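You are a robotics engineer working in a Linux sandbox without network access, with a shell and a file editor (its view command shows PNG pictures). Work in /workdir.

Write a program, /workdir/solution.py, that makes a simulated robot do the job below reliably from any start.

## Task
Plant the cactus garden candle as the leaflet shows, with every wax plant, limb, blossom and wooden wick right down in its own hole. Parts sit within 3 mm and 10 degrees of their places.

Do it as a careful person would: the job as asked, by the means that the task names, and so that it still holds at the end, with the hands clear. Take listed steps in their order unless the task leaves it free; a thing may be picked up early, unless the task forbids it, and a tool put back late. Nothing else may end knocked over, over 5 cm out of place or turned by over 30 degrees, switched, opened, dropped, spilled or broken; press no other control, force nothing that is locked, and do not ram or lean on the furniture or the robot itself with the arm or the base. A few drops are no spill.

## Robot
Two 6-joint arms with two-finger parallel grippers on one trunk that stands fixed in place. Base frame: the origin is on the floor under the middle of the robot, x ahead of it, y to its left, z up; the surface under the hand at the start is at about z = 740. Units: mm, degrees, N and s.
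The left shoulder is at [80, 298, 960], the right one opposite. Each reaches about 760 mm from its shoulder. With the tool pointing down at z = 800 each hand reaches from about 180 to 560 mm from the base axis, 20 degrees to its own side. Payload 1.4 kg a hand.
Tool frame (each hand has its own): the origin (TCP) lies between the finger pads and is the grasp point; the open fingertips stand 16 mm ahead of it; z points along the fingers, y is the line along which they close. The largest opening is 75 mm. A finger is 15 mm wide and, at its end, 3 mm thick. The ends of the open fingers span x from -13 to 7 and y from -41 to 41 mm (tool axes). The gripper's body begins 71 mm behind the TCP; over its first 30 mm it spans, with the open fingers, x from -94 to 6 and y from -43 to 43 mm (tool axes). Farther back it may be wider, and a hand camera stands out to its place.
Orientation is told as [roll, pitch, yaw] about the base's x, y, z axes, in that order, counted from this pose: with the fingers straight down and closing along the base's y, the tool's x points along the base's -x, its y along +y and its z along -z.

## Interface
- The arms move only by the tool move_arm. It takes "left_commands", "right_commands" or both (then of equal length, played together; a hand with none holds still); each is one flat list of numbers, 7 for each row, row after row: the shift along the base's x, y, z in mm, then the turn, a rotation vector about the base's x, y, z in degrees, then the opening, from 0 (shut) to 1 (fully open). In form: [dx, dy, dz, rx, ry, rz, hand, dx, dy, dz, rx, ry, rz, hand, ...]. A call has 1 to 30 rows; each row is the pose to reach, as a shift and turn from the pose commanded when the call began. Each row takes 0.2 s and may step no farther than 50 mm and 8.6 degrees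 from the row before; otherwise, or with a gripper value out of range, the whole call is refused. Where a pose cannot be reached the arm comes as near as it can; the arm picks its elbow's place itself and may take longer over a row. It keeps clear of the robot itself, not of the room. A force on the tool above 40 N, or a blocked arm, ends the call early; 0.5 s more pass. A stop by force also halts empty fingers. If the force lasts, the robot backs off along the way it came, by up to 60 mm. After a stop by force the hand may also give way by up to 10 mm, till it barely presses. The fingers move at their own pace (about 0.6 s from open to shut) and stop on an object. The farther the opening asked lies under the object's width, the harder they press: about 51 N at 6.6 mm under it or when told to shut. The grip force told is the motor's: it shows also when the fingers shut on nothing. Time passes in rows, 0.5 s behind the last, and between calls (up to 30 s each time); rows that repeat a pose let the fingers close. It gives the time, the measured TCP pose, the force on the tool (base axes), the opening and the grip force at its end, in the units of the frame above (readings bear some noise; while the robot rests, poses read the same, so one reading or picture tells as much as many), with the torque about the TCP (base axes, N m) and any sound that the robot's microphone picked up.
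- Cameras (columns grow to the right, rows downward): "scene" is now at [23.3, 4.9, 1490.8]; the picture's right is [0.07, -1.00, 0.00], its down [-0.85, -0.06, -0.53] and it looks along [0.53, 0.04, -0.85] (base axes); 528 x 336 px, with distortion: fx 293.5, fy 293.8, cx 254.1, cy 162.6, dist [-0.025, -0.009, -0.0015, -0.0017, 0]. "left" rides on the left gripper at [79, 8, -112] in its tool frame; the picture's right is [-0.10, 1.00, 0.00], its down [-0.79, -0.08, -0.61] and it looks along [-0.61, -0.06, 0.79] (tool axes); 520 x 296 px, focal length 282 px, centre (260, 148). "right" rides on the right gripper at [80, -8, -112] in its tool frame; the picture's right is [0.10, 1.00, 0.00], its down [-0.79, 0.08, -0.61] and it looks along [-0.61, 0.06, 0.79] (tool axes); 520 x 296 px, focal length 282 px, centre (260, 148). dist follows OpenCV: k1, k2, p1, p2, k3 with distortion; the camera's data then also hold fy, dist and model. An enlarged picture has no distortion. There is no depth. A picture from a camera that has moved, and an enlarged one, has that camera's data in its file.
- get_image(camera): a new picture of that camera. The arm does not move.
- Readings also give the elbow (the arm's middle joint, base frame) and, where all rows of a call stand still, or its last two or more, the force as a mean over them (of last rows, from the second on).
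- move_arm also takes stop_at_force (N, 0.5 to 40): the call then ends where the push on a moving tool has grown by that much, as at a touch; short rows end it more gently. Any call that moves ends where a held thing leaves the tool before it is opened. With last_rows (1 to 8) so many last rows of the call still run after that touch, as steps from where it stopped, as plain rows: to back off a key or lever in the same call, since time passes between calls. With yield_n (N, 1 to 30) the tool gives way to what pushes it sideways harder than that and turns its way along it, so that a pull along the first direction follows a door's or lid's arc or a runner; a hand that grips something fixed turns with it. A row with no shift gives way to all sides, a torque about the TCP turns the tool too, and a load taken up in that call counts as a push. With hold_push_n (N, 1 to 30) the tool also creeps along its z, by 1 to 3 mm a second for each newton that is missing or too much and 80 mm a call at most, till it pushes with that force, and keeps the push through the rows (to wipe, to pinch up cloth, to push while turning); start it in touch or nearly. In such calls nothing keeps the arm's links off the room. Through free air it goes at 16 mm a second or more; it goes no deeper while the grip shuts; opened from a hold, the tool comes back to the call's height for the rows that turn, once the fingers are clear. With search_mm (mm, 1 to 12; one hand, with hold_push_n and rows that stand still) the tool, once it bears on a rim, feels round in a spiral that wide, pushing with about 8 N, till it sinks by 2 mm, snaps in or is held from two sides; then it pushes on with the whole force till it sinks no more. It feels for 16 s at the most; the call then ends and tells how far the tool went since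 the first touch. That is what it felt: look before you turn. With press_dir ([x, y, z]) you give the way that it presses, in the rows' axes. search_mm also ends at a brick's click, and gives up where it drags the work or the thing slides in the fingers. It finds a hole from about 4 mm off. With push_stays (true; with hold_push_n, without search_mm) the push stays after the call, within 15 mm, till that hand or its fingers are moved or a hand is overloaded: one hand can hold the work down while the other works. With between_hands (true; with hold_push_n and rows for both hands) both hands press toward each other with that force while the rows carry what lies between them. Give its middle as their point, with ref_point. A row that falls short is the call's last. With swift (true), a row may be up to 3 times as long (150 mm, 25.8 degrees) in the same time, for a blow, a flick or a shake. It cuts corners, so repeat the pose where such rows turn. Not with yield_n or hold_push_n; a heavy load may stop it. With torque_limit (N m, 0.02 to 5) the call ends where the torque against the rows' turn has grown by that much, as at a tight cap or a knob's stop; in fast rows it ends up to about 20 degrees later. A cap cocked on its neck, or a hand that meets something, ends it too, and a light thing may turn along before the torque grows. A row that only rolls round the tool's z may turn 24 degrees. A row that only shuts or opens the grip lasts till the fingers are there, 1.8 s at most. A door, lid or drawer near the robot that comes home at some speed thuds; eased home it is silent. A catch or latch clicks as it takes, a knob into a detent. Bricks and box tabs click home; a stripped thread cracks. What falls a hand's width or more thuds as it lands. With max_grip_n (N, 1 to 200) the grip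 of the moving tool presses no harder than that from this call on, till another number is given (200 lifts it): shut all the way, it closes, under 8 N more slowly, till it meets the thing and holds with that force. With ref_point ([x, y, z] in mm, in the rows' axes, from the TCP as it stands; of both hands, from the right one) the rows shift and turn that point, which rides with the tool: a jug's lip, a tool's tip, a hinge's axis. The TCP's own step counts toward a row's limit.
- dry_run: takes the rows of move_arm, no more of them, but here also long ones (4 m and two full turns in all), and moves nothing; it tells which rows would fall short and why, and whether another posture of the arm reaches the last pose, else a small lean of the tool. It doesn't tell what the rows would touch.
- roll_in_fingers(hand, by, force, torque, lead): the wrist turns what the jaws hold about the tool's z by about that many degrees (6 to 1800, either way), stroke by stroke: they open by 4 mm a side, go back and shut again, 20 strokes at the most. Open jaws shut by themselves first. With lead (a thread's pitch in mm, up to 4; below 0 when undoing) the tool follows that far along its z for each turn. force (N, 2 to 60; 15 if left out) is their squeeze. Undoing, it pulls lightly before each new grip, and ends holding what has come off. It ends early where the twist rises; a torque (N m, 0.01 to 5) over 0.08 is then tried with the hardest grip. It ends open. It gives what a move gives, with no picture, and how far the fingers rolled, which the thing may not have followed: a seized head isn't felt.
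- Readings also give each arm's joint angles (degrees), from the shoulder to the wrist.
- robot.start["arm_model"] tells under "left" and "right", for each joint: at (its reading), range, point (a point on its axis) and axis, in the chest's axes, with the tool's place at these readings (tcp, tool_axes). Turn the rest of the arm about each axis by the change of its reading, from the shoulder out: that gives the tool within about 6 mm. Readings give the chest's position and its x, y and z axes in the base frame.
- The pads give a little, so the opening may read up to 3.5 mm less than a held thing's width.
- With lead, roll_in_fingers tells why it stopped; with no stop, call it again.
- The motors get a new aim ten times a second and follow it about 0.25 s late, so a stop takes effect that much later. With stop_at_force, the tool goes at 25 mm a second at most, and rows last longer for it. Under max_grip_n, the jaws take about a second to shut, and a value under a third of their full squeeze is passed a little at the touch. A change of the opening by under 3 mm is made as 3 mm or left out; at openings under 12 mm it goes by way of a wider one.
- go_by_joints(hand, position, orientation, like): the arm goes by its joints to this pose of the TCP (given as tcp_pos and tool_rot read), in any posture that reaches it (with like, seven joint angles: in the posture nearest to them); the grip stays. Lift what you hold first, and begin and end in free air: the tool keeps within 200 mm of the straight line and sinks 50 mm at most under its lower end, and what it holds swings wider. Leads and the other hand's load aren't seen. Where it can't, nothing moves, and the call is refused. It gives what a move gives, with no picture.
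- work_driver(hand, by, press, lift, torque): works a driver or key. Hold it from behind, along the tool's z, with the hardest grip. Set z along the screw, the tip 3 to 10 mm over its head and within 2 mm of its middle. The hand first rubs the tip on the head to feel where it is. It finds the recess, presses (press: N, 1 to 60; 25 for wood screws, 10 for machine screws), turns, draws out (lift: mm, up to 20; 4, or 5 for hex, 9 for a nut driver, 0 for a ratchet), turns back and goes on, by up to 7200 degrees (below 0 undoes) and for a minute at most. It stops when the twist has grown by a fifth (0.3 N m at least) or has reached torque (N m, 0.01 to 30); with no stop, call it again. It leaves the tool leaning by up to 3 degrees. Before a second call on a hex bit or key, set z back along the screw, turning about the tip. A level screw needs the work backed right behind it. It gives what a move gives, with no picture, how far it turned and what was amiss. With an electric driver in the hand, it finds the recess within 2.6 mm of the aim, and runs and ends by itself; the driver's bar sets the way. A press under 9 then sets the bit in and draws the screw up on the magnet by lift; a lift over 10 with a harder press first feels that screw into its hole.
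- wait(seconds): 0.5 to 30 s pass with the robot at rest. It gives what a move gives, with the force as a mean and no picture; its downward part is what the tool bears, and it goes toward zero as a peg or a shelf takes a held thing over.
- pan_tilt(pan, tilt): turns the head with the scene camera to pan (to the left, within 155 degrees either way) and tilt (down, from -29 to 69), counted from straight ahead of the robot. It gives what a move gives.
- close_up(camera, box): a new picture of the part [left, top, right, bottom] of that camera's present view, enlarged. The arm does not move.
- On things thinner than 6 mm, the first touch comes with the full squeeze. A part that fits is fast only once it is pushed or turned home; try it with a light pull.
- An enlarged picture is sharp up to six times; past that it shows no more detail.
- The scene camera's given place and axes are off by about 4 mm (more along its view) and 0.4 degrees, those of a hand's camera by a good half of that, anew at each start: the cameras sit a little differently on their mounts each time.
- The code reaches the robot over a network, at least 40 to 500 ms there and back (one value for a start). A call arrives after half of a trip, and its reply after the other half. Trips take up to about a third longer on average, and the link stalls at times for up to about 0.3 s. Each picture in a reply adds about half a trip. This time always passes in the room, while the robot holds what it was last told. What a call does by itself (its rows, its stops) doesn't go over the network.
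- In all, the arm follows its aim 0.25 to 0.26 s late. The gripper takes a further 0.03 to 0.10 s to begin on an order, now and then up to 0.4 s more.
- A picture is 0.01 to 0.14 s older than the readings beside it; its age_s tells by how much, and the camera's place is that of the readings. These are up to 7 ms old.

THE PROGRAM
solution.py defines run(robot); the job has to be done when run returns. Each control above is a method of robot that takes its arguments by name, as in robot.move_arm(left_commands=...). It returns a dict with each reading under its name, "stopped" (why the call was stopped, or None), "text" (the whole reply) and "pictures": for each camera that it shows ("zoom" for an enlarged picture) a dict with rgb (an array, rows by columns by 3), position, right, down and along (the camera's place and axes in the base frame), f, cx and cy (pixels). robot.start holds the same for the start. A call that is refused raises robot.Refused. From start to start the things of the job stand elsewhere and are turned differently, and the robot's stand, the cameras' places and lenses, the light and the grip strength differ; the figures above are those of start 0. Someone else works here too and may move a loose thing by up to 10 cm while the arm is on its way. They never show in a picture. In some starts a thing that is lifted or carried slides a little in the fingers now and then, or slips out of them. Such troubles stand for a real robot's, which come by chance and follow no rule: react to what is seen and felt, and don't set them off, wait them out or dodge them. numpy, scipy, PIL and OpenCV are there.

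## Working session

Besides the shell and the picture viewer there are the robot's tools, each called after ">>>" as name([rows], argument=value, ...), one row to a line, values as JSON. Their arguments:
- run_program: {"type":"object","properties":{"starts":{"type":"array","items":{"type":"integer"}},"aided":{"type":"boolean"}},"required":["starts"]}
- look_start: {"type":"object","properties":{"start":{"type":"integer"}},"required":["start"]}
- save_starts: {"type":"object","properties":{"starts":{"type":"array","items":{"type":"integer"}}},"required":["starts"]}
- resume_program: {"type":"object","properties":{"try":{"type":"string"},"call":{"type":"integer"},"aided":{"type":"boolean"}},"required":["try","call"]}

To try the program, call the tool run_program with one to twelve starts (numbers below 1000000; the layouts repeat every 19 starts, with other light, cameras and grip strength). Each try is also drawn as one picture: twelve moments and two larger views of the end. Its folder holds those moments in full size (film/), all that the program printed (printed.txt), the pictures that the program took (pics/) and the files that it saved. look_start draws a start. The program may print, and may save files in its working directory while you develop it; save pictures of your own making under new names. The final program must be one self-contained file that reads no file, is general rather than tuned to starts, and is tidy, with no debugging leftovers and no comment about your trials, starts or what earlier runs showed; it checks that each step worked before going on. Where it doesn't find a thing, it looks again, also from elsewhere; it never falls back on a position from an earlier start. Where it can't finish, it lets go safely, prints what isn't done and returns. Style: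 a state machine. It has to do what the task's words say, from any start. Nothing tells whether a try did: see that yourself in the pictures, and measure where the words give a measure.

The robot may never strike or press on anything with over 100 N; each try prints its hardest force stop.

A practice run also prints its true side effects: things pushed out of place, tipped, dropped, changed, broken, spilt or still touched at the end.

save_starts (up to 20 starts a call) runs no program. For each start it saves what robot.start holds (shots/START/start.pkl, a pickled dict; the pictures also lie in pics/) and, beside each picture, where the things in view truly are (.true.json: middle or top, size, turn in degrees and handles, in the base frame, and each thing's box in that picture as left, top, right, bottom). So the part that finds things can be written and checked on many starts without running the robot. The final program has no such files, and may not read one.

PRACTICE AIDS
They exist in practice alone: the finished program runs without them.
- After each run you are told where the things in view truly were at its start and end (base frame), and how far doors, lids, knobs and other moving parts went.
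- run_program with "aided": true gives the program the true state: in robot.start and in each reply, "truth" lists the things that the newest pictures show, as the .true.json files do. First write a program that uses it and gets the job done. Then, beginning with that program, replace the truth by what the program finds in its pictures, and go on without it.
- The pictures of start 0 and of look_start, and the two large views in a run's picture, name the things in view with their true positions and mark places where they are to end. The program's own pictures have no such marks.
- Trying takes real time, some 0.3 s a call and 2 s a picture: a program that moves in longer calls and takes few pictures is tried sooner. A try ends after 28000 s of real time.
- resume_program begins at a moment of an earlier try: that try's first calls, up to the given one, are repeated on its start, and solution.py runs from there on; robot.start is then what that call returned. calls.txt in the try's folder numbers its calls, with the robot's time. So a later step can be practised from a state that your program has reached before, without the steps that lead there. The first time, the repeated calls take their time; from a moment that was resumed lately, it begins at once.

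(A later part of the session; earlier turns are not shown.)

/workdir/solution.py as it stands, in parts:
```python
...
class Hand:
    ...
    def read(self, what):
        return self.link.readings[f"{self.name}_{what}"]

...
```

```bash
cd /workdir && cat src/60_room.py && cat src/dev3.py src/dev4.py tmp/e.py
```

```text
# ----------------------------------------------------------------- the room
KIT = [("large barrel", "green"), ("trunk", "green"), ("large pad", "lime"), ("small barrel", "teal"),
       ("wick", "brown"), ("wick", "brown"), ("leafy rosette", "purple"), ("plump rosette", "green"),
       ("rose", "red"), ("plump rosette", "blue"), ("pale rosette", "white"), ("blossom", "pink"),
       ("blossom", "yellow"), ("blossom", "orange"), ("arm", "green"), ("arm", "green"),
       ("small pad", "lime"), ("small pad", "lime")]
PARKING = {name: np.array([25.0 * side, -45, 120, 70, 0, 0]) for name, side in SIDE.items()}
PEDESTAL = [block((-300, 158), (-480, 480), (0, 895)), block((-300, 80), (-90, 90), (0, 1600))]
LOOSE_HEIGHT = block((-280, 260), (-WALLS, WALLS), (TABLE, 850))


class Part:
    def __init__(self, kind, colour):
        self.kind, self.colour = kind, colour
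        self.pose, self.merit, self.views, self.doubtful = None, 0.0, [], False

    def __str__(self):
        return f"{self.colour} {self.kind}"

    def body(self):
        return [(solid, self.pose) for solid in SOLIDS[self.kind]]

    def points(self):
        return apply(self.pose, PART_CLOUDS[self.kind].points)

    def middle(self):
        return apply(self.pose, MIDDLES[self.kind])


class Room:
    """The robot, the parts, and the ways to see where they are."""

    def __init__(self, robot):
        self.link = Link(robot)
        self.head = Head(self.link)
        self.hands = left, right = [Hand(self.link, name) for name in SIDE]
        left.other, right.other = right, left
        self.parts = [Part(*entry) for entry in KIT]
        self.leaflet, self.sockets, self.wary, self.terrains = [], [], True, {}

    def lying(self):
        """The parts that have a known place and are in no hand."""
        return [part for part in self.parts if part.pose is not None and all(hand.part is not part for hand in self.hands)]

    def robot(self):
        return [piece for hand in self.hands for piece in hand.body()]

    def terrain(self, without=None):
        """All that is in the way. While the robot is wary, parts may stand anywhere."""
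        parts = [part for part in self.lying() if part is not without]
        body = self.leaflet + [(solid, self.link.base) for solid in PEDESTAL] + [(LOOSE_HEIGHT, np.eye(4))] * self.wary
        key = (len(body), *(part.pose.tobytes() for part in parts))
        if key not in self.terrains:
            heights = raise_ground(GROUND, [piece for part in parts for piece in part.body()])
            self.terrains = dict(list(self.terrains.items())[-1:]) | {key: Terrain(heights, body)}
        return self.terrains[key]

    def go(self, hand, q):
        """Moves an arm clear of all else; the other arm makes way if it has to."""
        for makes_way in (not hand.aloof(q[None])[0], True):
            if makes_way and not hand.other.part:
                hand.other.reach(PARKING[hand.other.name], self.terrain())
            if hand.reach(q, self.terrain()):
                return
        raise Trouble(f"the {hand.name} arm has no clear way")

    def park(self):
        for hand in sorted(self.hands, key=lambda hand: -hand.tool()[2, 3]):
            self.go(hand, PARKING[hand.name])
            hand.grip(FULL_OPENING)

    def find_board(self):
        """Finds the board and the leaflet with the scene camera."""
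        for pan, tilt, zoom in ((0, 52, 2.6), (0, 52, 2.0), (4, 48, 2.3), (-4, 56, 3.0)):
            self.link.base = np.eye(4)
            self.head.turn(pan, tilt)
            view = self.head.look(np.array([560, -20, WAX]), zoom)
            spots = view.ground(dark_spots(view.rgb, 11)[:, :2], WAX)
            count, board = lay_holes(MARKS[:len(TROUGH_HOLES)], ((5, 10), (0, 2), (6, 9)), spots, 0.05)
            if count < 7:
                continue
            self.link.base = inverse(board)
            views = [self.head.look(np.array([-50, y, STAND_TOP]), 4, learn=True) for y in (0, -260, 260)]
            self.head.wide.cast = colour_cast(views)
            leaflet = find_leaflet(self.head.look(np.array([200, 0, 860]), 2.2))
            if leaflet is not None:
                self.leaflet = [(solid, leaflet) for solid in LEAFLET]
                return
        raise Trouble("the trough and its leaflet are not in sight")

    def calibrate(self, hand):
        """Shows the holes to a hand's camera from postures that differ as much as can be."""
        side, terrain = SIDE[hand.name], self.terrain()
        q, cameras = map(np.concatenate, zip(*(hand.lookouts(np.array([-30, side * y, WAX]), (230, 300))
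                                               for y in (0, 120, 240))))
        marks = hand.marks_in_view(cameras)
        good = np.flatnonzero((marks > 6) & (hand.frames(q)[-1][:, 2, 3] > 885))
        good = good[hand.room(q[good], terrain, least=5) == TIERS]
        q, cameras, marks = q[good], cameras[good], marks[good]
        steepest = (marks - 25 * cameras[:, 2, 2] - np.abs(q[:, 4:]).sum(1) / 10).argmax()
        chosen, fingers = [steepest], []
        for _ in range(9):
            chosen.append((cdist(q * [2, 1, 1, 1, 1, 0.6], q[chosen] * [2, 1, 1, 1, 1, 0.6]).min(1) + marks).argmax())
        while chosen:
            if not hand.reach(q[chosen.pop(0)], terrain):
                continue
            chosen.sort(key=lambda k: np.abs(q[k] - hand.aim).max())
            hand.look()
            if len(fingers) < 4:
                fingers.append(hand.zoom(hand.tool()[:3, 3], 32))
                if len(fingers) == 4:
                    hand.find_fingers(fingers)
        if len(hand.calibration.sightings) < 6:
            raise Trouble(f"the {hand.name} camera does not find the holes")
        hand.cast = colour_cast([sighting[1] for sighting in hand.calibration.sightings])

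    def visible(self, points, eye, body, without=None):
        return 1 - hidden(points, eye, self.terrain(without).heights, body + self.leaflet).mean()

    def face(self, hand, points, eyes, slope, part):
        """Brings a free hand's camera to where it sees the points well, and otherwise than other eyes do."""
        X = points.mean(0)
        q, cameras = hand.lookouts(X, (210, 270, 350, 470))
        q, cameras = np.vstack([hand.aim, q]), np.concatenate([[hand.cameras(hand.aim)], cameras])
        ways, distances = unit(cameras[:, :3, 3] - X), np.linalg.norm(cameras[:, :3, 3] - X, axis=1)
        slopes = np.degrees(np.arcsin(ways[:, 2])).clip(1)
        worth = (0.25 * np.minimum(hand.marks_in_view(cameras), 4) - (np.log(slopes / slope) / 0.33) ** 2
                 - distances / 170 - np.linalg.norm((q - hand.aim) * LEVERS, axis=1) / 700)
        for eye in eyes:
            worth -= 4 * (ways @ unit(eye - X)) ** 4
        worth[0] += 0.7 if in_sight(cameras[0], X, 0.72) and distances[0] > 190 else -100
        other, found = hand.other.body() + (part.body()[1:] if part else []), []
        for batch in np.array_split(np.argsort(-worth)[:1500], 15):
            for k in batch[(hand.room(q[batch], self.terrain(), least=5) >= 3) & hand.aloof(q[batch])][:25]:
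                own = gripper(hand.name, cameras[k] @ inverse(hand.mount), hand.opening)[:6]
                found.append((worth[k] - 7 * (1 - self.visible(points, cameras[k, :3, 3], own + other, part)), k))
            if found and max(found)[0] > worth[batch].min(initial=np.inf):
                break
        for _, k in sorted(found, reverse=True)[:4]:
            if hand.reach(q[k], self.terrain()):
                break

    def observe(self, points, part=None, movers=(), slope=42, focus=None, before=()):
        """Enlarged views of some points from the cameras that see them.

        The movers first find new sides from which they see the points, or at least a focus among them.
        """
        points = points[::1 + len(points) // 40]
        X = points.mean(0)
        radius = np.linalg.norm(points - X, axis=1).max() + 16
        eyes = [hand.cameras(hand.aim)[:3, 3] for hand in self.hands if hand not in movers] + [view.eye for view in before]
        for hand in sorted(movers, key=lambda hand: -SIDE[hand.name] * X[1]):
            self.face(hand, points if focus is None else focus, eyes, slope, part)
            eyes.append(hand.cameras(hand.aim)[:3, 3])
        views = []
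        for hand in movers if before else self.hands:
            if hand.wide is None and in_sight(hand.cameras(hand.aim), X, 0.95):
                hand.look()
            if (hand.wide and hand.wide.shows(X, 10)
                    and self.visible(points, hand.wide.eye, hand.in_view() + hand.other.body(), part) > 0.25):
                views.append(hand.zoom(X, radius))
        if all(view.hand for view in before) and self.visible(points, self.head.wide.eye, self.robot(), part) > 0.4:
            views.append(self.head.look(X, 6))
        for view in views:
            view.robot = self.robot()
        return views

    def sight(self, view, colour, X, part=None, leeway=0.15):
        """What a view tells of a part near X, apart from the robot and the other things."""
        inside, outside = segment(view, colour, view.scale(X), leeway)
        dark = view.rgb.max(2) < min(0.5 * np.percentile(view.rgb.max(2), 97), 110)
        robot = silhouette(view, view.robot, 2) | silhouette(view, view.robot, 9) & dark
        leaflet = silhouette(view, self.leaflet, 3)
        others = [other for other in self.parts if other is not part and other.pose is not None]

        def covers(test, grow):
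            return silhouette(view, [piece for other in others if test(other) for piece in other.body()], grow)

        def behind(other):
            return np.linalg.norm(other.middle() - view.eye) > np.linalg.norm(X - view.eye) + 8

        like, ahead = covers(lambda other: alike(colour, other.colour), 1.8), covers(lambda other: other.colour == "white", 1.8)
        if self.leaflet and (apply(inverse(self.leaflet[0][1]), np.array([X, view.eye]))[:, 2] * [-1, 1] > 0).all():
            ahead |= leaflet
        if part and part.kind in BALLS:
            endways = part.pose is not None and abs(unit(view.eye - X) @ part.pose[:3, 2]) > 0.75
            inside = bridged(inside & ~like, (12 if endways else 2) * view.scale(X)) | inside
        plain, outside = inside & ~like, outside & ~inside
        if colour == "white":
            plain &= ~robot
        elif part and part.pose is not None:
            off, twins = off_colour(view.chroma, colour) - view.nearest, covers(lambda other: other.colour == colour, 1.8)
            plain |= morph(inside & (off <= 0), cv2.MORPH_OPEN, 0.7 * view.scale(X)) & ~twins
            foreign = morph(off > np.where(like, 0.07, 0.3), cv2.MORPH_CLOSE, 0.7 * view.scale(X)) & (view.rgb.max(2) > 28)
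            foreign &= ~silhouette(view, part.body()[:1], 3.5)
            outside |= foreign & covers(behind, 1) & ~covers(lambda other: not behind(other), 2) & ~twins & ~plain
        return Sight(view, plain & ~ahead, outside & ~robot & ~ahead, leaflet | morph(like, cv2.MORPH_DILATE, 2))

    def refit(self, part, views, shift, turn, reach=5, about=None, pegs=False, loose=True):
        """Fits a part near its known pose, and mends the places of the views and their hands by what the fit shows.

        A loose part may lie three times as far off as `shift` and `turn` tell, if the views clearly show that.
        """
        sights = [self.sight(view, part.colour, part.middle(), part) for view in views]
        faint = [part.colour == "white" and abs(unit(view.eye - part.middle()) @ part.pose[:3, 2]) < 0.4
                 and view.hand and view.hand.part is not part for view in views]
        for k, view in enumerate(views):
            if faint[k] and not all(faint):
                sights[k] = Sight(view, *np.zeros((2, *view.size[::-1]), bool))
            sights[k].peg = find_peg(view, part.kind, part.pose) if pegs else None
        if part.colour == "white" and all(sight.peg is None for sight in sights):
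            turn = turn / 2
        fit = fit_part(part.kind, sights, part.pose, shift, turn, reach, about)
        if loose:
            far = fit_part(part.kind, sights, part.pose, 3 * shift, 3 * turn, reach, about)
            fit = far if far.merit > max(fit.merit + 0.04, 0.2) else fit
        if fit.agree < 0.04 + 2.5 * fit.clash + 0.5 * fit.spill:
            return False
        for view, miss, slack in zip(views, fit.shifts, fit.slacks):
            view.mend(miss, slack)
        part.pose = fit.pose
        for hand in self.hands:
            if hand.part is part:
                hand.hold = inverse(hand.tool()) @ fit.pose
        return True

    def sits(self, part, seat):
        """Whether a part is seen to sit in a seat. If not, its place is in doubt."""
        for movers in ([], self.hands):
            part.pose = seat
            views = self.observe(part.points(), part, movers, 30)
            seen = self.refit(part, views, np.array([0.4, 0.4, 2]), 2, 4, frame(p=seat[:3, 3]), loose=False)
            part.pose, part.doubtful = seat, not (seen and same_place(part.kind, part.pose, seat, 2.5, 8))
            if not part.doubtful:
                break
        return not part.doubtful

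    def missing(self, colour=None):
        return [part for part in self.parts if part.pose is None and colour in (None, part.colour)]

    def tiles(self, places, zoom):
        views, robot = [self.head.look(np.array([x, y, STAND_TOP]), zoom) for x, y in places], self.robot()
        for view in views:
            view.robot = robot
        return views

    def sweep(self, slope):
        """Wide views of the whole table from the hands' cameras."""
        views = []
        for y in (420, 220, 20, -20, -220, -420):
            hand = self.hands[y < 0]
            for x in (-160, 110):
                self.face(hand, np.array([x, y, WAX + 5]) + 30 * CROSS * [1, 1, 0], [], slope, None)
                hand.look()
                hand.wide.robot = self.robot()
                views.append(hand.wide)
            if y in (20, -420):
                self.go(hand, PARKING[hand.name])
        return views

    def patches(self, view, colour):
        """Areas, places and radii of the patches of a colour on the table that no known thing accounts for."""
        scale = view.scale(view.ground(view.size / 2, STAND_TOP))
        known = [piece for part in self.parts if part.pose is not None for piece in part.body()]
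        mask = segment(view, colour, scale, 0)[0] & ~silhouette(view, self.leaflet + view.robot + known, 3)
        mask = morph(mask, cv2.MORPH_OPEN, (8 if colour == "white" else 1.5) * scale)
        _, _, stats, centres = cv2.connectedComponentsWithStats(mask.astype(np.uint8))
        high, low = (view.ground(centres[1:], z + 12) for z in (WAX, BOARD))
        X = np.where(ground_at(high)[:, None] >= WAX, high, low)
        sizes = stats[1:] / view.scale(X)[:, None]
        areas, radii = sizes[:, 4] / view.scale(X), sizes[:, 2:4].max(1) / 2
        good = (areas > 30) & (radii < 110) & (np.abs(X[:, :2] - [-10, 0]) < [265, WALLS - 10]).all(1)
< truncated lines 275-326 >
...r y in (465, 155, -155, -465)], 3.6)
                for colour in ("green", "teal", "lime", "purple", "red", "blue", "pink", "yellow", "orange", "white", "brown"):
                    self.pursue(colour, views, least)
        self.wary = False
        for part in sorted(sought, key=lambda part: -part.merit):
            if part.pose is not None and part.merit < 0.75:
                fit = self.search(part, part.views, part.middle(), SIZES[part.kind] / 2)
                if fit and fit.merit > part.merit:
                    part.pose, part.merit = fit.pose, fit.merit
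            part.views = []
        self.link.free = np.array([self.vacant(mark) for mark in MARKS])

    def vacant(self, hole):
        return all(np.linalg.norm(part.pose[:3, 3] - hole) > 6 for part in self.lying())

    def fits(self, part, seat):
        """Whether a part can be lowered into a seat without meeting another."""
        points = PART_CLOUDS[part.kind].points
        X = apply(shifted(seat, 3 * UP), points[points[:, 2] >= 0])
        return self.terrain(part).room(X[None], np.array(0))[0] > 0

    def follow_board(self, views):
        """Takes in that the board has been pushed, if the scene camera shows the holes of the stands elsewhere."""
        spots = np.vstack([view.ground(dark_spots(view.rgb, 11)[:, :2], STAND_TOP - CHAMFER) for view in views])
        misses, pairs = cdist(spots, ROUND_STANDS), np.argwhere(ROUND_STANDS[:, 1, None] > ROUND_STANDS[:, 1] + 300)
        count, board = lay_holes(ROUND_STANDS, pairs, spots[misses.min(1) < 33], 0.006)
        if count < 4.5 + (misses < 3).any(0).sum() / 2 or np.linalg.norm(apply(board, ROUND_STANDS) - ROUND_STANDS, axis=1).max() < 4:
            return False
        back = inverse(board)
        self.link.base, self.leaflet, self.terrains = back @ self.link.base, [(solid, back @ T) for solid, T in self.leaflet], {}
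        for calibration in (camera.calibration for camera in (self.head, *self.hands)):
            calibration.sightings = [(reading, view, apply(back, X), seen) for reading, view, X, seen in calibration.sightings]
        for part in self.lying():
            part.doubtful |= ground_at(part.middle()) < WAX
        return True

    def audit(self):
        """Forgets the places of the parts that the scene camera shows to be elsewhere."""
        views = self.tiles([(-60, y) for y in (340, 0, -340)], 2.8)
        for view in [] if self.follow_board(views) else views:
            for part in self.lying():
                if part.colour not in ("white", "brown") and view.shows(part.middle(), 25):
                    core = morph(silhouette(view, part.body()), cv2.MORPH_ERODE, 2)
                    sight = self.sight(view, part.colour, part.middle(), part)
                    if (core & sight.outside).sum() > 0.45 * core.sum() and not hidden(part.middle()[None], view.eye)[0]:
                        part.pose = None


import pickle, os, time
np.set_printoptions(precision=2,suppress=True,linewidth=190)
START=int(os.getcwd().split('start')[-1]) if 'start' in os.getcwd() else -1
CENTRES=[(563,80),(613,-70),(513,80),(613,-20),(513,-70),(563,80),(613,80),(513,30),(563,-20),(513,-20),(613,-20),(613,-20),(513,-120),(563,-20),(613,-20),(563,-120),(563,30),(513,-70),(563,-20)]
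C0=np.array([*CENTRES[START%19],0.])
LOG=[]
def pack(v):
    d={k:x for k,x in v.__dict__.items() if k not in('chroma','robot','nearest','plain')}
    if hasattr(v,'robot'): d['robot_poses']=np.array([p for s,p in v.robot])
    return d
def keep(tag,v,**k): LOG.append(dict(tag=tag,v=pack(v) if v is not None else None,**k)); return v
def save(): pickle.dump(LOG,open('log.pkl','wb'))
def tool(p,az=0,lean=0,roll=0): return frame(tool_turn(az,lean,roll),p)
def setup(robot):
    room=Room(robot); t=time.process_time()
    for h in room.hands: h.travel([PARKING[h.name]])
    room.find_board()
    for h in room.hands:
        m=h.mount.copy(); room.calibrate(h); room.go(h,PARKING[h.name])
        pass
    return room
KIND={'large barrel cactus':('large barrel','green'),'small barrel cactus':('small barrel','teal'),'tall cactus trunk':('trunk','green'),'large cactus pad':('large pad','lime'),'small cactus pad':('small pad','lime'),'wooden wick':('wick','brown'),'cactus arm':('arm','green'),
 'purple rosette':('leafy rosette','purple'),'white rosette':('pale rosette','white'),'green rosette':('plump rosette','green'),'blue rosette':('plump rosette','blue'),'red rosette':('rose','red'),'pink blossom':('blossom','pink'),'yellow blossom':('blossom','yellow'),'orange blossom':('blossom','orange')}
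import glob
def start_truth():
    truth=pickle.load(open(glob.glob(f'/workdir/runs/00[89]_start{START%19}/log.pkl')[0],'rb'))[-1]['truth']
    return [t for t in truth if t['name']!='wooden wick']+[dict(name='wooden wick',centre=C0+(-150,y,769),size=[12,2,34],tilt=0,yaw=-90,foot_top_z=[752,786]) for y in (-275,-350)]
def box_centre(p):
    c=np.vstack([s.corners for s in SOLIDS[p.kind]]); return apply(p.pose,(c.min(0)+c.max(0))/2)
def compare(room,truth,loud=False):
    for t in truth:
        if t['name'] not in KIND: continue
        P=[p for p in room.parts if (p.kind,p.colour)==KIND[t['name']] and p.pose is not None]
        X=np.array(t['centre'])-C0
        if not P: print('MISSING',t['name'],X); continue
        p=min(P,key=lambda p:np.linalg.norm(box_centre(p)-X)); d=box_centre(p)-X; tilt=np.degrees(np.arccos(np.clip(p.pose[2,2],-1,1)))
        if loud or np.abs(d).max()>2 or abs(tilt-t['tilt'])>5 or p.merit<0.55: print(t['name'],X,'d',d,'tilt',t['tilt'],'%.0f merit %.2f'%(tilt,p.merit))
def state(room):
    return dict(leaflet=room.leaflet[0][1],base=room.link.base,head=(room.head.calibration.errors,room.head.wide.given),parts=[(p.pose,p.merit) for p in room.parts],
        hands={h.name:dict(e=h.calibration.errors,doubt=h.calibration.doubt,mount=h.mount,given=h.given_mount,aim=h.aim) for h in room.hands})
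REFUSED=[]
def accepts(self,rows):
    R=rows[::-(len(rows) // 30 + 1)][:30][::-1]
    try: text=self.link.call("dry_run", **self.commands(R))['text']
    except self.link.robot.Refused as e: text='fall short REFUSED '+str(e)
    if 'fall short' in text:
        REFUSED.append((self.name,self.aim,np.array(R),text)); pickle.dump(REFUSED,open('refused.pkl','wb'))
    return 'fall short' not in text
Hand.accepts=accepts


# ---- dev harness: logging of states, fits and creeps; checkpoints for resume
import copy
_identify=Room.identify
def identify(self,colour,X,radius,*a):
    before=set(self.missing()); ok=_identify(self,colour,X,radius,*a); new=before-set(self.missing())
    note('   identify',colour,X.round(),[(str(p),p.pose[:3,3].round(1),p.pose[:3,2].round(2),round(p.merit,2)) for p in new]); return ok
Room.identify=identify
TRACE=open('trace.txt','w'); CALLS=[0]; FITS=[]; T0=time.time()
def note(*a):
    print(*a,file=TRACE,flush=True)
_call=Link.call
def call(self,name,**k):
    CALLS[0]+=1; r=_call(self,name,**k)
    if 'truth' in r: self.truth=r['truth']
    if name=='move_arm' and 'out of reach' in r['text']: note('   !!',[l for l in r['text'].split('\n') if 'out of reach' in l])
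    if name=='move_arm' and (r['stopped'] or 'sound' in r['text'] or 'thud' in r['text'] or 'click' in r['text']): note('   !!',r['stopped'],[l for l in r['text'].split('\n') if 'sound' in l or 'thud' in l or 'click' in l])
    return r
Link.call=call
def rel(A,B):
    D=inverse(A)@B; return '%s %s'%(D[:3,3].round(1),np.degrees(rotvec(D[:3,:3])).round(1))
_fit_part=fit_part; LAST=[None]
def fit_part(*a,**k):
    LAST.append(_fit_part(*a,**k)); del LAST[:-2]; return LAST[-1]
_refit=Room.refit
def refit(self,part,views,*a,**k):
    before=part.pose; packed=[pack(v) for v in views]; others=[(p.kind,p.colour,p.pose) for p in self.parts]; sl=[v.slack for v in views]
    for d in packed: d['hand']=d['hand'].name if d['hand'] else None
    del LAST[:]; ok=_refit(self,part,views,*a,**k); far=len(LAST)>1 and LAST[1].merit>LAST[0].merit+0.04; f=LAST[int(far)] if LAST else None
    if not views: note('   refit NO VIEWS'); return ok
    D=f.pose@inverse(before)
    note('   refit#%d %s %s agree %.2f clash %.2f spill %.2f moved'%(len(FITS),part,str(ok)+' FAR'*int(far),f.agree,f.clash,f.spill),(f.pose[:3,3]-before[:3,3]).round(1),np.degrees(rotvec(D[:3,:3])).round(1),
         ' '.join('%s(%.1f)%s'%(v.hand.name[0] if v.hand else 's',s,m.round(1)) for v,s,m in zip(views,sl,f.shifts)))
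    FITS.append(1); os.makedirs('fits',exist_ok=True)
    for d in packed: d['rgb']=cv2.imencode('.png',d['rgb'])[1]
    pickle.dump(dict(views=packed,part=self.parts.index(part),before=before,after=f.pose,shifts=f.shifts,parts=others,args=a,kw=k,leaflet=self.leaflet[0][1],ok=ok),open('fits/%03d.pkl'%(len(FITS)-1),'wb'))
    return ok
Room.refit=refit
def wrap(cls,name):
    f=getattr(cls,name)
    def g(self,*a,**k):
        r=f(self,*a,**k); note('   ',self.name[0],name,r.round(1) if r is not None else a[0],'gap',self.read('finger_gap') if name=='grip' else '','F',self.read('wrist_force')); return r
    setattr(cls,name,g)
wrap(Hand,'creep')
_press=Hand.press
def press(self,T,at,force,sway=0):
    _press(self,T,at,force,sway); note('    press',force,sway,'part at',(self.part.pose[:3,3]-at).round(1) if self.part else '','F',self.read('wrist_force'))
Hand.press=press
_anchor=Hand.anchor
def anchor(self):
    d=apart(forward(self.name,self.aim),self.link.tools[self.name])[0]; _anchor(self); note('    anchor',self.name,'%.1f'%d)
Hand.anchor=anchor
KLOG=[]
_send=Hand.send
def send(self,rows,**k):
    _send(self,rows,**k); KLOG.append((self.name,self.aim,self.joints(),self.read('wrist_force'),self.read('torque'))); pickle.dump(KLOG,open('k.pkl','wb'))
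Hand.send=send
_grip=Hand.grip
def grip(self,o,**k):
    _grip(self,o,**k)
    if o==0: note('    closed',self.name,self.read('finger_gap'),self.read('gripper_force'))
Hand.grip=grip
def light(v):
    w=View.__new__(View); w.f,w.centre,w.pose,w.given,w.size,w.cast,w.slack=v.f,v.centre,v.pose,v.given,v.size,v.cast,v.slack; return w.__dict__
def heavy(d):
    w=View.__new__(View); w.__dict__.update(d); return w
def calstate(c): return dict(errors=c.errors,doubt=c.doubt,sightings=[(r,light(v),X,s) for r,v,X,s in c.sightings])
def setcal(c,d): c.errors,c.doubt,c.sightings=d['errors'],d['doubt'],[(r,heavy(v),X,s) for r,v,X,s in d['sightings']]
def checkpoint(job,name):
    r=job.room; idx=lambda p: None if p is None else r.parts.index(p)
    S=state(r); S.update(calls=CALLS[0],name=name,free=r.link.free,readings={k:v for k,v in r.link.readings.items() if k not in('pictures','truth')},tools=r.link.tools,
        headcal=calstate(r.head.calibration),wide=light(r.head.wide),goals=[(idx(g.part),g.failures) for g in job.goals],goal=job.goals.index(job.goal) if job.goal else None,part=idx(job.part),
        flags={k:getattr(job,k) for k in('ready','inspected','plans','misses')},doubt=[p.doubtful for p in r.parts],grasp=job.grasp,way=job.way and dict(job.way.__dict__,hand=job.way.hand and job.way.hand.name),
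        more={h.name:dict(cal=calstate(h.calibration),part=idx(h.part),**{k:getattr(h,k) for k in('opening','hold','width','cast','lag','side','play')}) for h in r.hands})
    os.makedirs('cp',exist_ok=True); pickle.dump(S,open('cp/%d.pkl'%CALLS[0],'wb'))
def restore(robot,path):
    S=pickle.load(open(path,'rb')); robot_start=robot.start
    class Shim:
        Refused=robot.Refused; start=pickle.load(open(glob.glob('/workdir/shots/*/start.pkl')[0],'rb'))
    job=Job(Shim()); r=job.room; r.link.robot=robot; r.link.readings=S['readings']; r.link.tools=S['tools']; r.link.base=S['base']; r.link.free=S['free']; r.wary=False
    r.leaflet=[(LEAFLET[0],S['leaflet'])]; setcal(r.head.calibration,S['headcal']); r.head.wide=heavy(S['wide']); CALLS[0]=S['calls']
    P=lambda k: None if k is None else r.parts[k]
    for p,(T,m) in zip(r.parts,S['parts']): p.pose,p.merit=T,m
    for h in r.hands:
        d=S['hands'][h.name]; h.mount,h.given_mount,h.aim=d['mount'],d['given'],d['aim']; m=dict(S['more'][h.name]); setcal(h.calibration,m.pop('cal')); h.part=P(m.pop('part')); h.__dict__.update(m)
    for g,(k,f) in zip(job.goals,S['goals']): g.part,g.failures=P(k),f
    job.goal=None if S['goal'] is None else job.goals[S['goal']]; job.part=P(S['part']); job.grasp=S.get('grasp',S['way'] and S['way']['grasp'])
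    if S['way']: job.way=Way(**dict(S['way'],hand=next((h for h in r.hands if h.name==S['way']['hand']),None)))
    job.ready=True; job.__dict__.update(S.get('flags',{}))
    r.sockets=[(g.name,g.poses()[0][0]) for g in job.goals if g.carrier and g.ready()]
    for p,d in zip(r.parts,S.get('doubt',[])): p.doubtful=d
    return job,S['name']
def lean(T): return np.degrees(np.arccos(-T[2,2]))
def drive(job,name,stop=lambda job,name:False):
    state=getattr(job,name); t0=time.process_time()
    while state and not stop(job,state.__name__):
        name=state.__name__
        if name in('choose','line_up','hand_over','take_stock','inspect','set_down'): checkpoint(job,name)
        w=job.way; extra=''
        if name=='pick': extra='%s %s cost %.1f lean %.0f w %.0f at %s tilt %.0f'%(job.part,w.hand.name,w.cost,lean(job.part.pose@w.grasp),w.width,job.part.pose[:3,3].round(0),np.degrees(np.arccos(job.part.pose[2,2].clip(-1,1))))
        if name=='line_up': extra='cost %.1f lean %.0f to %s'%(w.cost,lean(w.target@w.grasp),w.target[:3,3].round(0))
        if name=='hand_over': extra='cost %.1f w %.0f'%(w.cost,w.next_width)
        note('%s @%d t%.0f cpu%.0f'%(name,CALLS[0],job.room.link.readings['t'],time.process_time()-t0),extra)
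        try: state=state()
        except Exception as trouble:
            if not isinstance(trouble,(Trouble,job.room.link.robot.Refused)):
                import traceback; note(traceback.format_exc()); print('BUG',traceback.format_exc()[-400:]); job.troubles+=3
            note('   TROUBLE',trouble); print(job.part,name,str(trouble)[:90],'@',CALLS[0]); state=job.recover; job.troubles+=1 if job.ready else 15
    print('planted',sum(g.part is not None for g in job.goals),'missing',[g.name for g in job.goals if not g.part],'real %.0f cpu %.0f mem %d'%(time.time()-T0,time.process_time()-t0,__import__('resource').getrusage(0).ru_maxrss/1000))
_print=print
def print(*a,**k):
    if 'file' in k or not str(a[0]).endswith(': planted'): _print(*a,**k)
def run(robot):
    path=open('/workdir/tmp/resume.txt').read().strip() if robot.start['t']>1 else None
    job,name=restore(robot,path) if path else (Job(robot),'get_ready')
    drive(job,name,STOP)
_lay=lay_holes
def lay_holes(*a):
    r=_lay(*a); note('   holes %.1f shift %.1f'%(r[0],np.linalg.norm(apply(r[1],ROUND_STANDS)-ROUND_STANDS,axis=1).max())); return r
_withdraw=Hand.withdraw
def withdraw(self,terrain):
    z=self.tool()[2,3]; ok=_withdraw(self,terrain); note('    withdraw',ok,'%.0f'%(self.tool()[2,3]-z)); return ok
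Hand.withdraw=withdraw
def STOP(job,name): return job.troubles>14
```

```bash
cd /workdir && cp -r src tmp/src_ctx12 && sh build.sh src/dev3.py src/dev4.py tmp/e.py && python -c "import ast;ast.parse(open('solution.py').read())" && df -h /workdir | tail -1 && du -sh runs && cat src/35_fit.py
```

```text
/dev/vda        252G   17G   66G  20% /
15G	runs


# ------------------------------------------------- finding a part's outline
SWELL = 0.4


def disc(radius):
    offsets = np.arange(-int(radius), int(radius) + 1)
    return (np.hypot(offsets, offsets[:, None]) <= radius + 0.3).astype(np.uint8)


def morph(mask, operation, radius):
    return cv2.morphologyEx(mask.astype(np.uint8), operation, disc(radius)) > 0


def filled(mask, area):
    """A mask without its holes of up to so many pixels."""
    _, labels, stats, _ = cv2.connectedComponentsWithStats((~mask).astype(np.uint8), connectivity=4)
    return mask | (stats[:, cv2.CC_STAT_AREA] <= area)[labels]


def detail(view, scale):
    """The strength of fine edges."""
    grey = np.log(view.rgb.mean(2).astype(np.float32) + 12)
    sigma = max(0.15 * scale, 0.7)
    fine = np.abs(cv2.GaussianBlur(grey, (0, 0), sigma) - cv2.GaussianBlur(grey, (0, 0), 2.2 * sigma))
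    return cv2.GaussianBlur(fine, (0, 0), 1.5 * sigma)


def segment(view, colour, scale, leeway):
    """The pixels of a colour, and those that are of no part's colour. White stands out by its creases alone."""
    if colour == "white":
        fine = detail(view, scale)
        pale = (np.abs(view.chroma - BOARD_CHROMA) < 0.2) & (view.rgb.max(2) > 0.3 * np.percentile(view.rgb, 80))
        creases = pale & (fine > 2.4 * np.percentile(fine, 30) + 0.003)
        leaves = filled(morph(creases, cv2.MORPH_CLOSE, 0.5 * scale), 25 * scale ** 2)
        inside = morph(morph(leaves, cv2.MORPH_OPEN, 2 * scale + 2.5), cv2.MORPH_ERODE, max(0.55 * scale, 2))
    else:
        off = off_colour(view.chroma, colour)
        pure, faded = ((off < share * view.plain) & (off <= view.nearest + leeway) for share in (1, 2))
        pure &= off < 0.5
        faded &= (view.chroma.real < -0.1) & (distance_to(pure) < 4 * scale) & (colour in ("green", "teal"))
        inside = filled(pure | faded, 20 * scale ** 2)
    if colour == "brown":
        inside = morph(morph(inside, cv2.MORPH_OPEN, 1), cv2.MORPH_DILATE, 1 + scale / 6)
    return inside, ~inside & (view.plain < view.nearest + leeway) & (view.rgb.max(2) > 28)


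def silhouette(view, body, grow=0.0):
    """The pixels that a body covers if it is grown by some millimetres."""
    mask = np.zeros(view.size[::-1], np.uint8)
    for solid, pose in body:
        X = apply(pose, solid.corners)
        depth = (X - view.eye) @ view.pose[:3, 2]
        if depth.max() > 20:
            ahead, behind = depth > 15, depth <= 15
            share = (depth[ahead, None] - 15) / (depth[ahead, None] - depth[behind])
            cuts = X[ahead, None] + share[..., None] * (X[behind] - X[ahead, None])
            uv = view.project(np.vstack([X[ahead], cuts.reshape(-1, 3)])) - 0.5
            hull = cv2.convexHull((16 * uv.clip(-20000, 20000)).astype(np.int32))
            cv2.fillConvexPoly(mask, hull, 1, shift=4)
            if grow:
                cv2.polylines(mask, [hull], True, 1, int(min(2 * grow * view.f / max(depth.mean(), 100), 200)) + 1, shift=4)
    return mask > 0


def sample(image, uv):
    return cv2.remap(image, uv[None].astype(np.float32) - 0.5, None, cv2.INTER_LINEAR, borderMode=cv2.BORDER_REPLICATE)[0]


def distance_to(mask):
    return np.minimum(cv2.distanceTransform((~mask).astype(np.uint8), cv2.DIST_L2, 5), 1000)


def bridged(mask, radius):
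    """A mask with those of its notches filled that a disc does not get into."""
    return distance_to(distance_to(mask) > radius) > radius


def slopes_of(image, blur):
    image = cv2.GaussianBlur(image.astype(np.float32), (0, 0), blur)
    return (cv2.Sobel(image, -1, 1, 0) + 1j * cv2.Sobel(image, -1, 0, 1)) / 8


def slide(view, solid, poses, point, covered, dark):
    """Slides the bare outline of a small solid, in each of some poses, over the edges in a picture.

    It gives the pixel of a point of the solid where the outline lies best, or None if that is in doubt.
    """
    scale = view.scale(poses[0][:3, 3])
    blur, pad = max(0.2 * scale, 0.8), int(6 * scale)
    field = scale * slopes_of(np.log(view.rgb + 12.0), blur)
    field, power, grain = (-field.mean(2), 1, 0.06) if dark else ((field ** 2).mean(2), 2, 0.01)
    field = np.pad(field / (np.abs(field) + grain) * ~silhouette(view, view.robot, 1), pad)
    shifts, scores = np.mgrid[-pad:pad + 1, -pad:pad + 1].reshape(2, -1).T[:, ::-1], []
    pixels = np.concatenate([view.project(apply(pose, point)) + shifts for pose in poses])
    for pose in poses:
        normals = slopes_of(silhouette(view, [(solid, pose)]), blur)
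        rim = np.abs(normals) > 0.8 * np.abs(normals).max()
        windows = [field[row:row + 2 * pad + 1, col:col + 2 * pad + 1] * np.exp(-1j * power * np.angle(normals[row, col]))
                   for row, col in np.argwhere(rim & ~covered(pose))]
        score = sum(windows, np.zeros((2 * pad + 1,) * 2)).real.ravel() / max(len(windows), 0.6 * rim.sum(), 1)
        scores.append(score - 0.003 * (shifts ** 2).sum(1) / scale ** 2 - 0.003 * apart(pose, poses[0])[1])
    scores = np.concatenate(scores)
    best = pixels[scores.argmax()]
    rival = scores[np.linalg.norm(pixels - best, axis=1) > 2.5 * scale].max()
    return best if scores.max() > max(rival + 0.08, 0.65 if dark else 0.27) else None


def find_hole(view, size, seat, body):
    """The shift in the picture, in mm, from where a hole beside a body was expected to where it is, or None."""
    X = seat[:3, 3]
    sine = unit(view.eye - X)[2]
    a, b = np.array(size) / 2 + np.interp(sine, (0.35, 0.6), (CHAMFER, 0.2))
    mouth = turned((-0.3, a), (-0.1, a)) if a == b else block((-b, b), (-a, a), (-0.3, -0.1))
    pixel = slide(view, mouth, [seat], np.zeros(3), lambda _: silhouette(view, body), dark=True) if sine > 0.15 else None
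    return None if pixel is None else (pixel - view.project(X)) / view.scale(X)


def find_peg(view, kind, pose):
    """The pixel of the middle of a part's peg, which may have swung about the part's middle, or None."""
    (peg, *rest), middle = SOLIDS[kind], apply(pose, MIDDLES[kind])
    way = unit(view.eye - middle)
    if not rest or abs(way @ pose[:3, 2]) > 0.45 or hidden(apply(pose, [PEG_MIDDLE]), view.eye)[0]:
        return None
    turns = [rotation(np.radians(angle) * way) for angle in ((0, -12, 12, -24, 24) if SIZES[kind] < 70 else (0,))]
    robot = silhouette(view, view.robot, 0.5)
    return slide(view, peg, [frame(R, middle - R @ middle) @ pose for R in turns], PEG_MIDDLE,
                 lambda swung: robot | silhouette(view, [(solid, swung) for solid in rest], 0.5), dark=False)


class Sight:
    """What a picture tells of a part: pixels that are `inside` it, pixels that are `outside`, and neither.

    Among `cluttered` pixels other things may have the part's colour. `peg` is the pixel of its peg's middle.
    """

    def __init__(self, view, inside, outside, cluttered=False):
        self.view, self.inside, self.outside, self.peg = view, inside, outside, None
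        depth = np.where(outside, distance_to(~outside) - 0.5, 0.5 - distance_to(outside))
        smooth = cv2.GaussianBlur(depth, (0, 0), 2)
        self.fields = np.dstack([cv2.GaussianBlur(depth, (0, 0), 0.7), cv2.Sobel(smooth, -1, 1, 0),
                                 cv2.Sobel(smooth, -1, 0, 1), distance_to(inside)])
        self.rim = np.argwhere(inside & ~morph(inside, cv2.MORPH_ERODE, 1) & ~np.asarray(cluttered))[:, ::-1] + 0.5


class Outline:
    """The outline of some solids in a sight, moved by some millimetres in the picture.

    Its comparisons give places on it, the ways in the picture that mend them, their
    misses in millimetres, the misses that are to be expected, and the lengths that they stand for.
    """

    def __init__(self, sight, solids, pose, shift):
        self.sight, self.pose, self.shift, view = sight, pose, shift, sight.view
        ends, strays, self.firsts = [], [], []
        for solid in solids:
            X = apply(pose, solid.corners)
            order = cv2.convexHull(view.project(X).astype(np.float32), returnPoints=False)[:, 0]
            pairs = np.stack([order, np.roll(order, -1)], 1)
            self.firsts.append(sum(map(len, ends)))
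            ends.append(X[pairs])
            strays.append(solid.stray[pairs].mean(1))
        self.ends, self.scale = np.vstack(ends), view.scale(pose[:3, 3])
        self.strays = np.concatenate(strays) + 0.7 / self.scale
        uv = view.project(self.ends) + shift * self.scale
        self.starts, self.steps = uv[:, 0], uv[:, 1] - uv[:, 0] + 1e-9
        self.normals = unit(self.steps[:, ::-1] * [1, -1])

    def beyond(self, pixels):
        """How far pixels lie beyond each edge, and beyond each solid."""
        edges = (pixels @ self.normals.T - (self.normals * self.starts).sum(1)) / self.scale
        return edges, np.maximum.reduceat(edges, self.firsts, axis=1)

    def places(self, edge, share):
        return self.ends[edge, 0] + share[:, None] * (self.ends[edge, 1] - self.ends[edge, 0])

    def against_edges(self):
        """Compares the visible outline with the edge of the outside pixels."""
        view, lengths = self.sight.view, np.linalg.norm(self.steps, axis=1) / self.scale
        at = np.arange(0.6, lengths.sum(), 1.2)
        edge = np.searchsorted(lengths.cumsum(), at)
        share = 1 - (lengths.cumsum()[edge] - at) / lengths[edge]
        X, pixels = self.places(edge, share), self.starts[edge] + share[:, None] * self.steps[edge]
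        depth, *slope, _ = sample(self.sight.fields, pixels).T
        outward = unit(np.stack(slope, 1) + 1e-9)
        bordered = sample(self.sight.fields, pixels - depth[:, None] * outward)[:, 3] < 1.5 + 0.25 * self.scale
        seen = (self.beyond(pixels)[1].min(1) > -0.1) & ((pixels > 1) & (pixels < view.size - 1)).all(1)
        seen[seen] = ~hidden(X[seen], view.eye)
        miss, allowed = depth / self.scale, 0.4 + 1.6 * self.strays[edge]
        self.tally = np.array([seen, seen & bordered & (np.abs(miss) < allowed), seen & (miss > allowed + 0.5)]).sum(1)
        used = seen & ((miss > 0) | (bordered & ((outward * self.normals[edge]).sum(1) > 0.5)))
        return X[used], -outward[used], miss[used], self.strays[edge[used]], 1.2

    def against_rim(self, reach):
        """Compares the outline with those inside pixels near it that it leaves bare."""
        rim, around = self.sight.rim, reach * self.scale
        rim = rim[((rim > self.starts.min(0) - around) & (rim < self.starts.max(0) + around)).all(1)]
        stride = max(int(self.scale), 1, len(rim) // 400)
        rim = rim[::stride]
        edges, solids = self.beyond(rim)
        left = (solids.min(1) > 0) & (solids.min(1) < reach)
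        owner = np.searchsorted(self.firsts, np.arange(len(self.ends)), side="right") - 1
        edge = np.where(owner == solids[left].argmin(1)[:, None], edges[left], -np.inf).argmax(1)
        share = ((rim[left] - self.starts[edge]) * self.steps[edge]).sum(1) / (self.steps[edge] ** 2).sum(1)
        return (self.places(edge, share.clip(0, 1)), self.normals[edge], solids[left].min(1), self.strays[edge],
                stride / self.scale)

    def against_peg(self):
        """Compares the middle of the peg with where it was found."""
        X = apply(self.pose, PEG_MIDDLE)
        miss = (self.sight.peg - self.sight.view.project(X)) / self.scale - self.shift
        self.tally += [15, 15 * (np.linalg.norm(miss) < 1.5), 0]
        return np.array([X, X]), np.eye(2), miss, np.full(2, 0.6), 16.0


class Fit:
    """The pose of some solids that suits the sights best, within `reach` millimetres of a guess.

    The guess holds within `spread`: millimetres along, and degrees about, the axes of the frame `about`.
    Each sight may be shifted by its view's slack, and may show all things a little too thick or too thin.
    `agree` and `clash` are the shares of the outline that lie on a seen edge and on plain background.
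    """

    def __init__(self, solids, sights, guess, about, spread, reach):
        slack = np.concatenate([spread] + [[sight.view.slack, sight.view.slack, SWELL] for sight in sights])
        x, local = np.zeros(len(slack)), inverse(about) @ guess
        for blur in reach * np.array([1, 1, 0.7, 0.7, 0.5, 0.5, 0.3, 0.3, 0.2, 0.1, 0.1, 0.05, 0, 0, 0, 0]):
            pivot, tally, spill = about @ twist(x[:6]), np.zeros(3), 0
            H, g = np.diag(slack ** -2.0), -x / slack ** 2
            for k, sight in enumerate(sights):
                view, own = sight.view, slice(6 + 3 * k, 9 + 3 * k)
                outline = Outline(sight, solids, pivot @ local, x[own][:2])
                edges, rim = outline.against_edges(), outline.against_rim(5 + 1.5 * blur)
                terms = [(edges, edges[2] > 0, -1), (rim, False, 1)]
                terms += [] if sight.peg is None else [(outline.against_peg(), True, 0)]
                tally, spill = tally + outline.tally, spill + rim[4] * (rim[2] > 1 + 2 * rim[3]).sum()
                for (X, way, miss, stray, length), firm, outward in terms:
                    slant = (way * (view.project(X) - view.centre)).sum(1) / view.f
                    push = np.column_stack([way, -slant]) @ view.pose[:3, :3].T
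                    J, miss = np.zeros((len(X), len(x))), miss - outward * x[own][2]
                    J[:, :3], J[:, own] = push @ about[:3, :3], np.c_[way, np.full(len(X), outward)]
                    J[:, 3:6] = np.radians(np.cross(X - pivot[:3, 3], push)) @ about[:3, :3]
                    trust = 1 / (1 + (miss / (3 * stray + 0.5 * blur)) ** 2)
                    weight = length / 4 / (stray + 0.1 * blur) ** 2 * np.where(firm, trust, 0.65 * trust ** 2)
                    H, g = H + J.T @ (J * weight[:, None]), g + J.T @ (miss * weight)
            x = x + np.linalg.solve(H + np.diag(0.02 * H.diagonal() + 0.03), g)
        self.pose, self.shifts = about @ twist(x[:6]) @ local, x[6:].reshape(-1, 3)[:, :2]
        self.slacks = np.sqrt(np.linalg.inv(H).diagonal()[6:]).reshape(-1, 3)[:, :2].max(1)
        self.agree, self.clash, self.spill = np.append(tally[1:], spill / 1.2) / (tally[0] + 10)
        self.merit = self.agree - 2.5 * self.clash - 0.5 * min(self.spill, 0.4) - 0.004 * ((x / slack) ** 2 - 4).clip(0, 25).sum()


def rib_axis(sights, centre, radius):
    """The line through the centre of a ball on which its ribs meet, or None."""
    normals, weights = [], []
    for sight in sights:
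        view, scale = sight.view, sight.view.scale(centre)
        grey = np.log(cv2.GaussianBlur(view.rgb[..., 1].astype(np.float32), (0, 0), max(0.2 * scale, 0.8)) + 12)
        doubled = (cv2.Sobel(grey, -1, 1, 0) + 1j * cv2.Sobel(grey, -1, 0, 1)) ** 2
        rows, cols = (index[::int(scale ** 2) + 1] for index in np.nonzero(morph(sight.inside, cv2.MORPH_ERODE, 1.5 * scale)))
        across = np.sqrt(ndimage.gaussian_filter(doubled, 0.6 * scale)[rows, cols]) * scale + 1e-9
        pixels = np.c_[cols, rows] + 0.5
        rays = view.rays(pixels)
        planes = np.cross(rays, view.rays(pixels + unit(np.c_[-across.imag, across.real])))
        near = view.eye + rays * (rays @ (centre - view.eye))[:, None] - centre
        depth = radius ** 2 - (near ** 2).sum(1)
        hit = depth > 0.2 * radius ** 2
        outward = (near[hit] - rays[hit] * np.sqrt(depth[hit, None])) / radius
        normals.append(unit(planes[hit] - outward * (planes[hit] * outward).sum(1, keepdims=True)))
        weights.append(np.minimum(np.abs(across[hit]), 0.6) ** 2)
    normals, weights, axis = np.vstack(normals), np.concatenate(weights), np.zeros(3)
    for width in (1, 0.7, 0.5, 0.4, 0.3, 0.25, 0.2, 0.2):
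        trust = weights / (1 + (normals @ axis / width) ** 2) ** 2
        axis = np.linalg.eigh(normals.T @ (normals * trust[:, None]))[1][:, 0]
    return axis if len(normals) > 10 * radius and trust.sum() > 0.4 * weights.sum() else None


def smooth_sole(kind, sights, pose):
    """Above 0 if the sights are smooth where the part would show its underside, below 0 if they are rough there."""
    votes = []
    for sight in sights:
        view = sight.view
        sole = silhouette(view, [(turned((0, SOLES[kind]), (0.1, SOLES[kind])), pose)])
        whole = silhouette(view, [(solid, pose) for solid in SOLIDS[kind]]) & sight.inside
        bare = sole & whole & ~silhouette(view, [(SOLIDS[kind][0], pose)], 1.5)
        facing = unit(pose[:3, 3] - view.eye) @ pose[:3, 2]
        if facing > 0.2 and bare.sum() > 50 and (whole & ~sole).sum() > 50:
            fine = detail(view, 2.5 * view.scale(pose[:3, 3]))
            ratio = np.percentile(fine[bare], 80) / (np.percentile(fine[whole & ~sole], 80) + 1e-6)
            votes.append(facing * np.clip(1.6 - 3 * ratio, -1, 1))
    return np.mean(votes or 0)


def upended(pose, centre, axis):
    """The pose turned about a point by the least that lays the part's axis along `axis`."""
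    R = Rotation.align_vectors([axis], [pose[:3, 2]])[0].as_matrix()
    return frame(R, centre - R @ centre) @ pose


def fit_part(kind, sights, guess, shift, turn, reach, about=None):
    """The fit of a part that is known within `shift` millimetres and `turn` degrees, about its middle or another frame."""
    def fit(pose, turn, reach):
        spread = np.r_[np.zeros(3) + shift, np.zeros(3) + turn]
        return Fit(SOLIDS[kind], sights, pose, frame(p=apply(pose, MIDDLES[kind])) if about is None else about, spread, reach)

    best = fit(guess, turn, reach)
    if kind in BALLS and about is None:
        centre = apply(best.pose, BALLS[kind][0] * UP)
        axis = rib_axis(sights, centre, BALLS[kind][1])
        if axis is not None and np.min(turn) > 7:
            best = fit(upended(best.pose, centre, axis * np.sign(axis @ guess[:3, 2])), 1.0, 2)
        elif axis is not None:
            best.merit -= np.clip(np.linalg.norm(np.cross(axis, best.pose[:3, 2])) - 0.15, 0, 0.25)
    if kind in SOLES and about is None:
        best.merit += 0.4 * smooth_sole(kind, sights, best.pose)
    return best


def rest_height(kind, pose):
    """How far a part has to rise so that it rests on the ground, there or a little to one side."""
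    X = apply(pose, PART_CLOUDS[kind].points) + 3 * CROSS[:, None] * [1, 1, 0]
    return min(np.percentile(ground_at(X) - X[..., 2], 99, axis=1), key=abs)


def guesses(kind, sight, blob, least, count):
    """Poses, unlike each other and above a least height, in which a part covers much of a blob and little else."""
    view, (rows, cols) = sight.view, np.nonzero(blob)
    spot = view.ground([cols.mean(), rows.mean()], BOARD + 15)
    shrink = min(0.6 / view.scale(spot), 1.0)
    slopes = (view.project(spot + np.eye(3)) - view.project(spot)) * shrink
    corners = [solid.corners - MIDDLES[kind] for solid in SOLIDS[kind]]
    half = int(np.linalg.norm(np.vstack(corners), axis=1).max() * np.linalg.norm(slopes, 2)) + 2
    corner = np.array([cols.min(), rows.min()]) * shrink - 1.4 * half
    size = (np.array([np.ptp(cols), np.ptp(rows)]) * shrink + 2.8 * half + 2).astype(int)
    worth = cv2.GaussianBlur((blob & sight.inside) - np.float32(1.3) * sight.outside, (0, 0), 0.4 / shrink)
    worth = cv2.warpAffine(worth.astype(np.float32), np.c_[shrink * np.eye(2), 0.5 * shrink - 0.5 - corner], tuple(size))
    found = []
    for R in ATTITUDES[SYMMETRY[kind]]:
        shape = np.zeros((2 * half + 1, 2 * half + 1), np.uint8)
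        for X in corners:
            cv2.fillConvexPoly(shape, cv2.convexHull((16 * (0.96 * X @ R.T @ slopes + half)).astype(np.int32)), 1, shift=4)
        _, score, _, at = cv2.minMaxLoc(cv2.matchTemplate(worth, shape.astype(np.float32), cv2.TM_CCORR))
        found.append((score * (1.04 if R[2, 2] > 0.99 else 1), (np.add(at, half + 0.5) + corner) / shrink, R))
    poses = []
    for _, uv, R in sorted(found, key=lambda entry: -entry[0]):
        if all(unlike(kind, R, pose[:3, :3]) > 40 for pose in poses):
            heights = max(least, TABLE) + np.arange(0, 100, 2.0)
            tries = frame(R, view.ground(uv, heights[:, None]) - R @ MIDDLES[kind])
            poses.append(next((pose for pose in tries if rest_height(kind, pose) < 2), tries[-1]))
        if len(poses) == count:
            break
    return poses


def search_part(kind, sights, starts, seats):
    """The best fit of a part that lies near the starting poses, or sits in one of the seats there."""
    def lying(pose, turn, bonus=0.0):
        fit = fit_part(kind, sights, pose, 10, turn, 8)
        rise = rest_height(kind, fit.pose)
        if rise > 4 or bonus and rise > -6:
            fit = fit_part(kind, sights, shifted(fit.pose, rise * UP), np.array([8, 8, 0.1]), turn, 3 + abs(rise) / 2)
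        fit.merit += bonus - 0.02 * min(abs(rest_height(kind, fit.pose)), 8)
        return fit

    fits, round_part = [lying(pose, 20) for pose in starts], SYMMETRY[kind] > 2
    best = max(fits, key=lambda fit: fit.merit).pose
    for axis in range(1 if round_part else 3):
        fits.append(lying(best @ frame(p=MIDDLES[kind]) @ frame(axis_turn(axis, 180)) @ frame(p=-MIDDLES[kind]), 20))
    fits.append(lying(max(fits, key=lambda fit: fit.merit).pose, 8, 0.02))
    if round_part:
        fits.append(lying(upended(best, apply(best, MIDDLES[kind]), UP), 0.3, 0.08))
    middles = apply(np.array(starts + [best]), MIDDLES[kind])
    for seat in seats[cdist(seats[:, :2, 3], middles[:, :2]).min(1) < 30]:
        fits.append(fit_part(kind, sights, seat, 0.3, 1.0, 3))
        fits[-1].merit += 0.08
    return max(fits, key=lambda fit: fit.merit)


# ---------------------------------------------------------------- the leaflet
LEAFLET = [block((-210, 210), (0, 299), (-6, 1))]
INK = [(-196, 181, -87, 167), (-186, 217, -77, 202), (-59, 54, 50, 40), (75, 37, 196, 37), (75, 91, 196, 91),
       (75, 37, 75, 91), (196, 37, 196, 91), (-195, 285, 30, 285), (72, 129, 196, 129), (-60, 250, -60, 264),
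       (75, 250, 75, 264), (0, 205, 0, 228), (0, 75, 0, 100)]
PAPER = [(-55, 22, 195, 22), (-190, 232, -80, 228), (60, 285, 200, 285), (75, 106, 196, 106), (-190, 150, -80, 150),
         (67, 20, 67, 110), (-55, 120, 55, 120)]


def find_leaflet(view):
    """The frame of the leaflet, which leans behind the trough, from the larger marks of its print."""
    def poses(rows):
        R = axis_turn(2, rows[..., 2]) @ axis_turn(1, 30) @ np.array([[0, 0, -1], [-1, 0, 0], [0, 1, 0]])
        return frame(R, rows * [1, 1, 0] + [0, 0, TABLE])

    ink, paper = (np.vstack([np.linspace((a, b, 0), (c, d, 0), 7) for a, b, c, d in lines]) for lines in (INK, PAPER))
    grey = view.rgb.min(2).astype(np.float32)
    dark = 1 - grey / (cv2.morphologyEx(grey, cv2.MORPH_CLOSE, np.ones((25, 25))) + 1)
    best, chance = np.array([160.0, 0, 0]), np.random.default_rng(0)
    for spread, blur in ((180, 3.5), (40, 2.5), (12, 1.5), (4, 1)):
        rows = best + chance.uniform(-1, 1, (3000, 3)) * spread * [0.5, 1, 0.12]
        image = cv2.GaussianBlur(dark, (0, 0), blur)
        shades = [cv2.remap(image, view.project(apply(poses(rows), X)).astype(np.float32) - 0.5, None, cv2.INTER_LINEAR)
                  for X in (ink, paper)]
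        scores = np.sqrt(shades[0].clip(0)).mean(1) - np.sqrt(shades[1].clip(0)).mean(1)
        best = rows[scores.argmax()]
    return poses(best) if scores.max() > 0.25 else None
```

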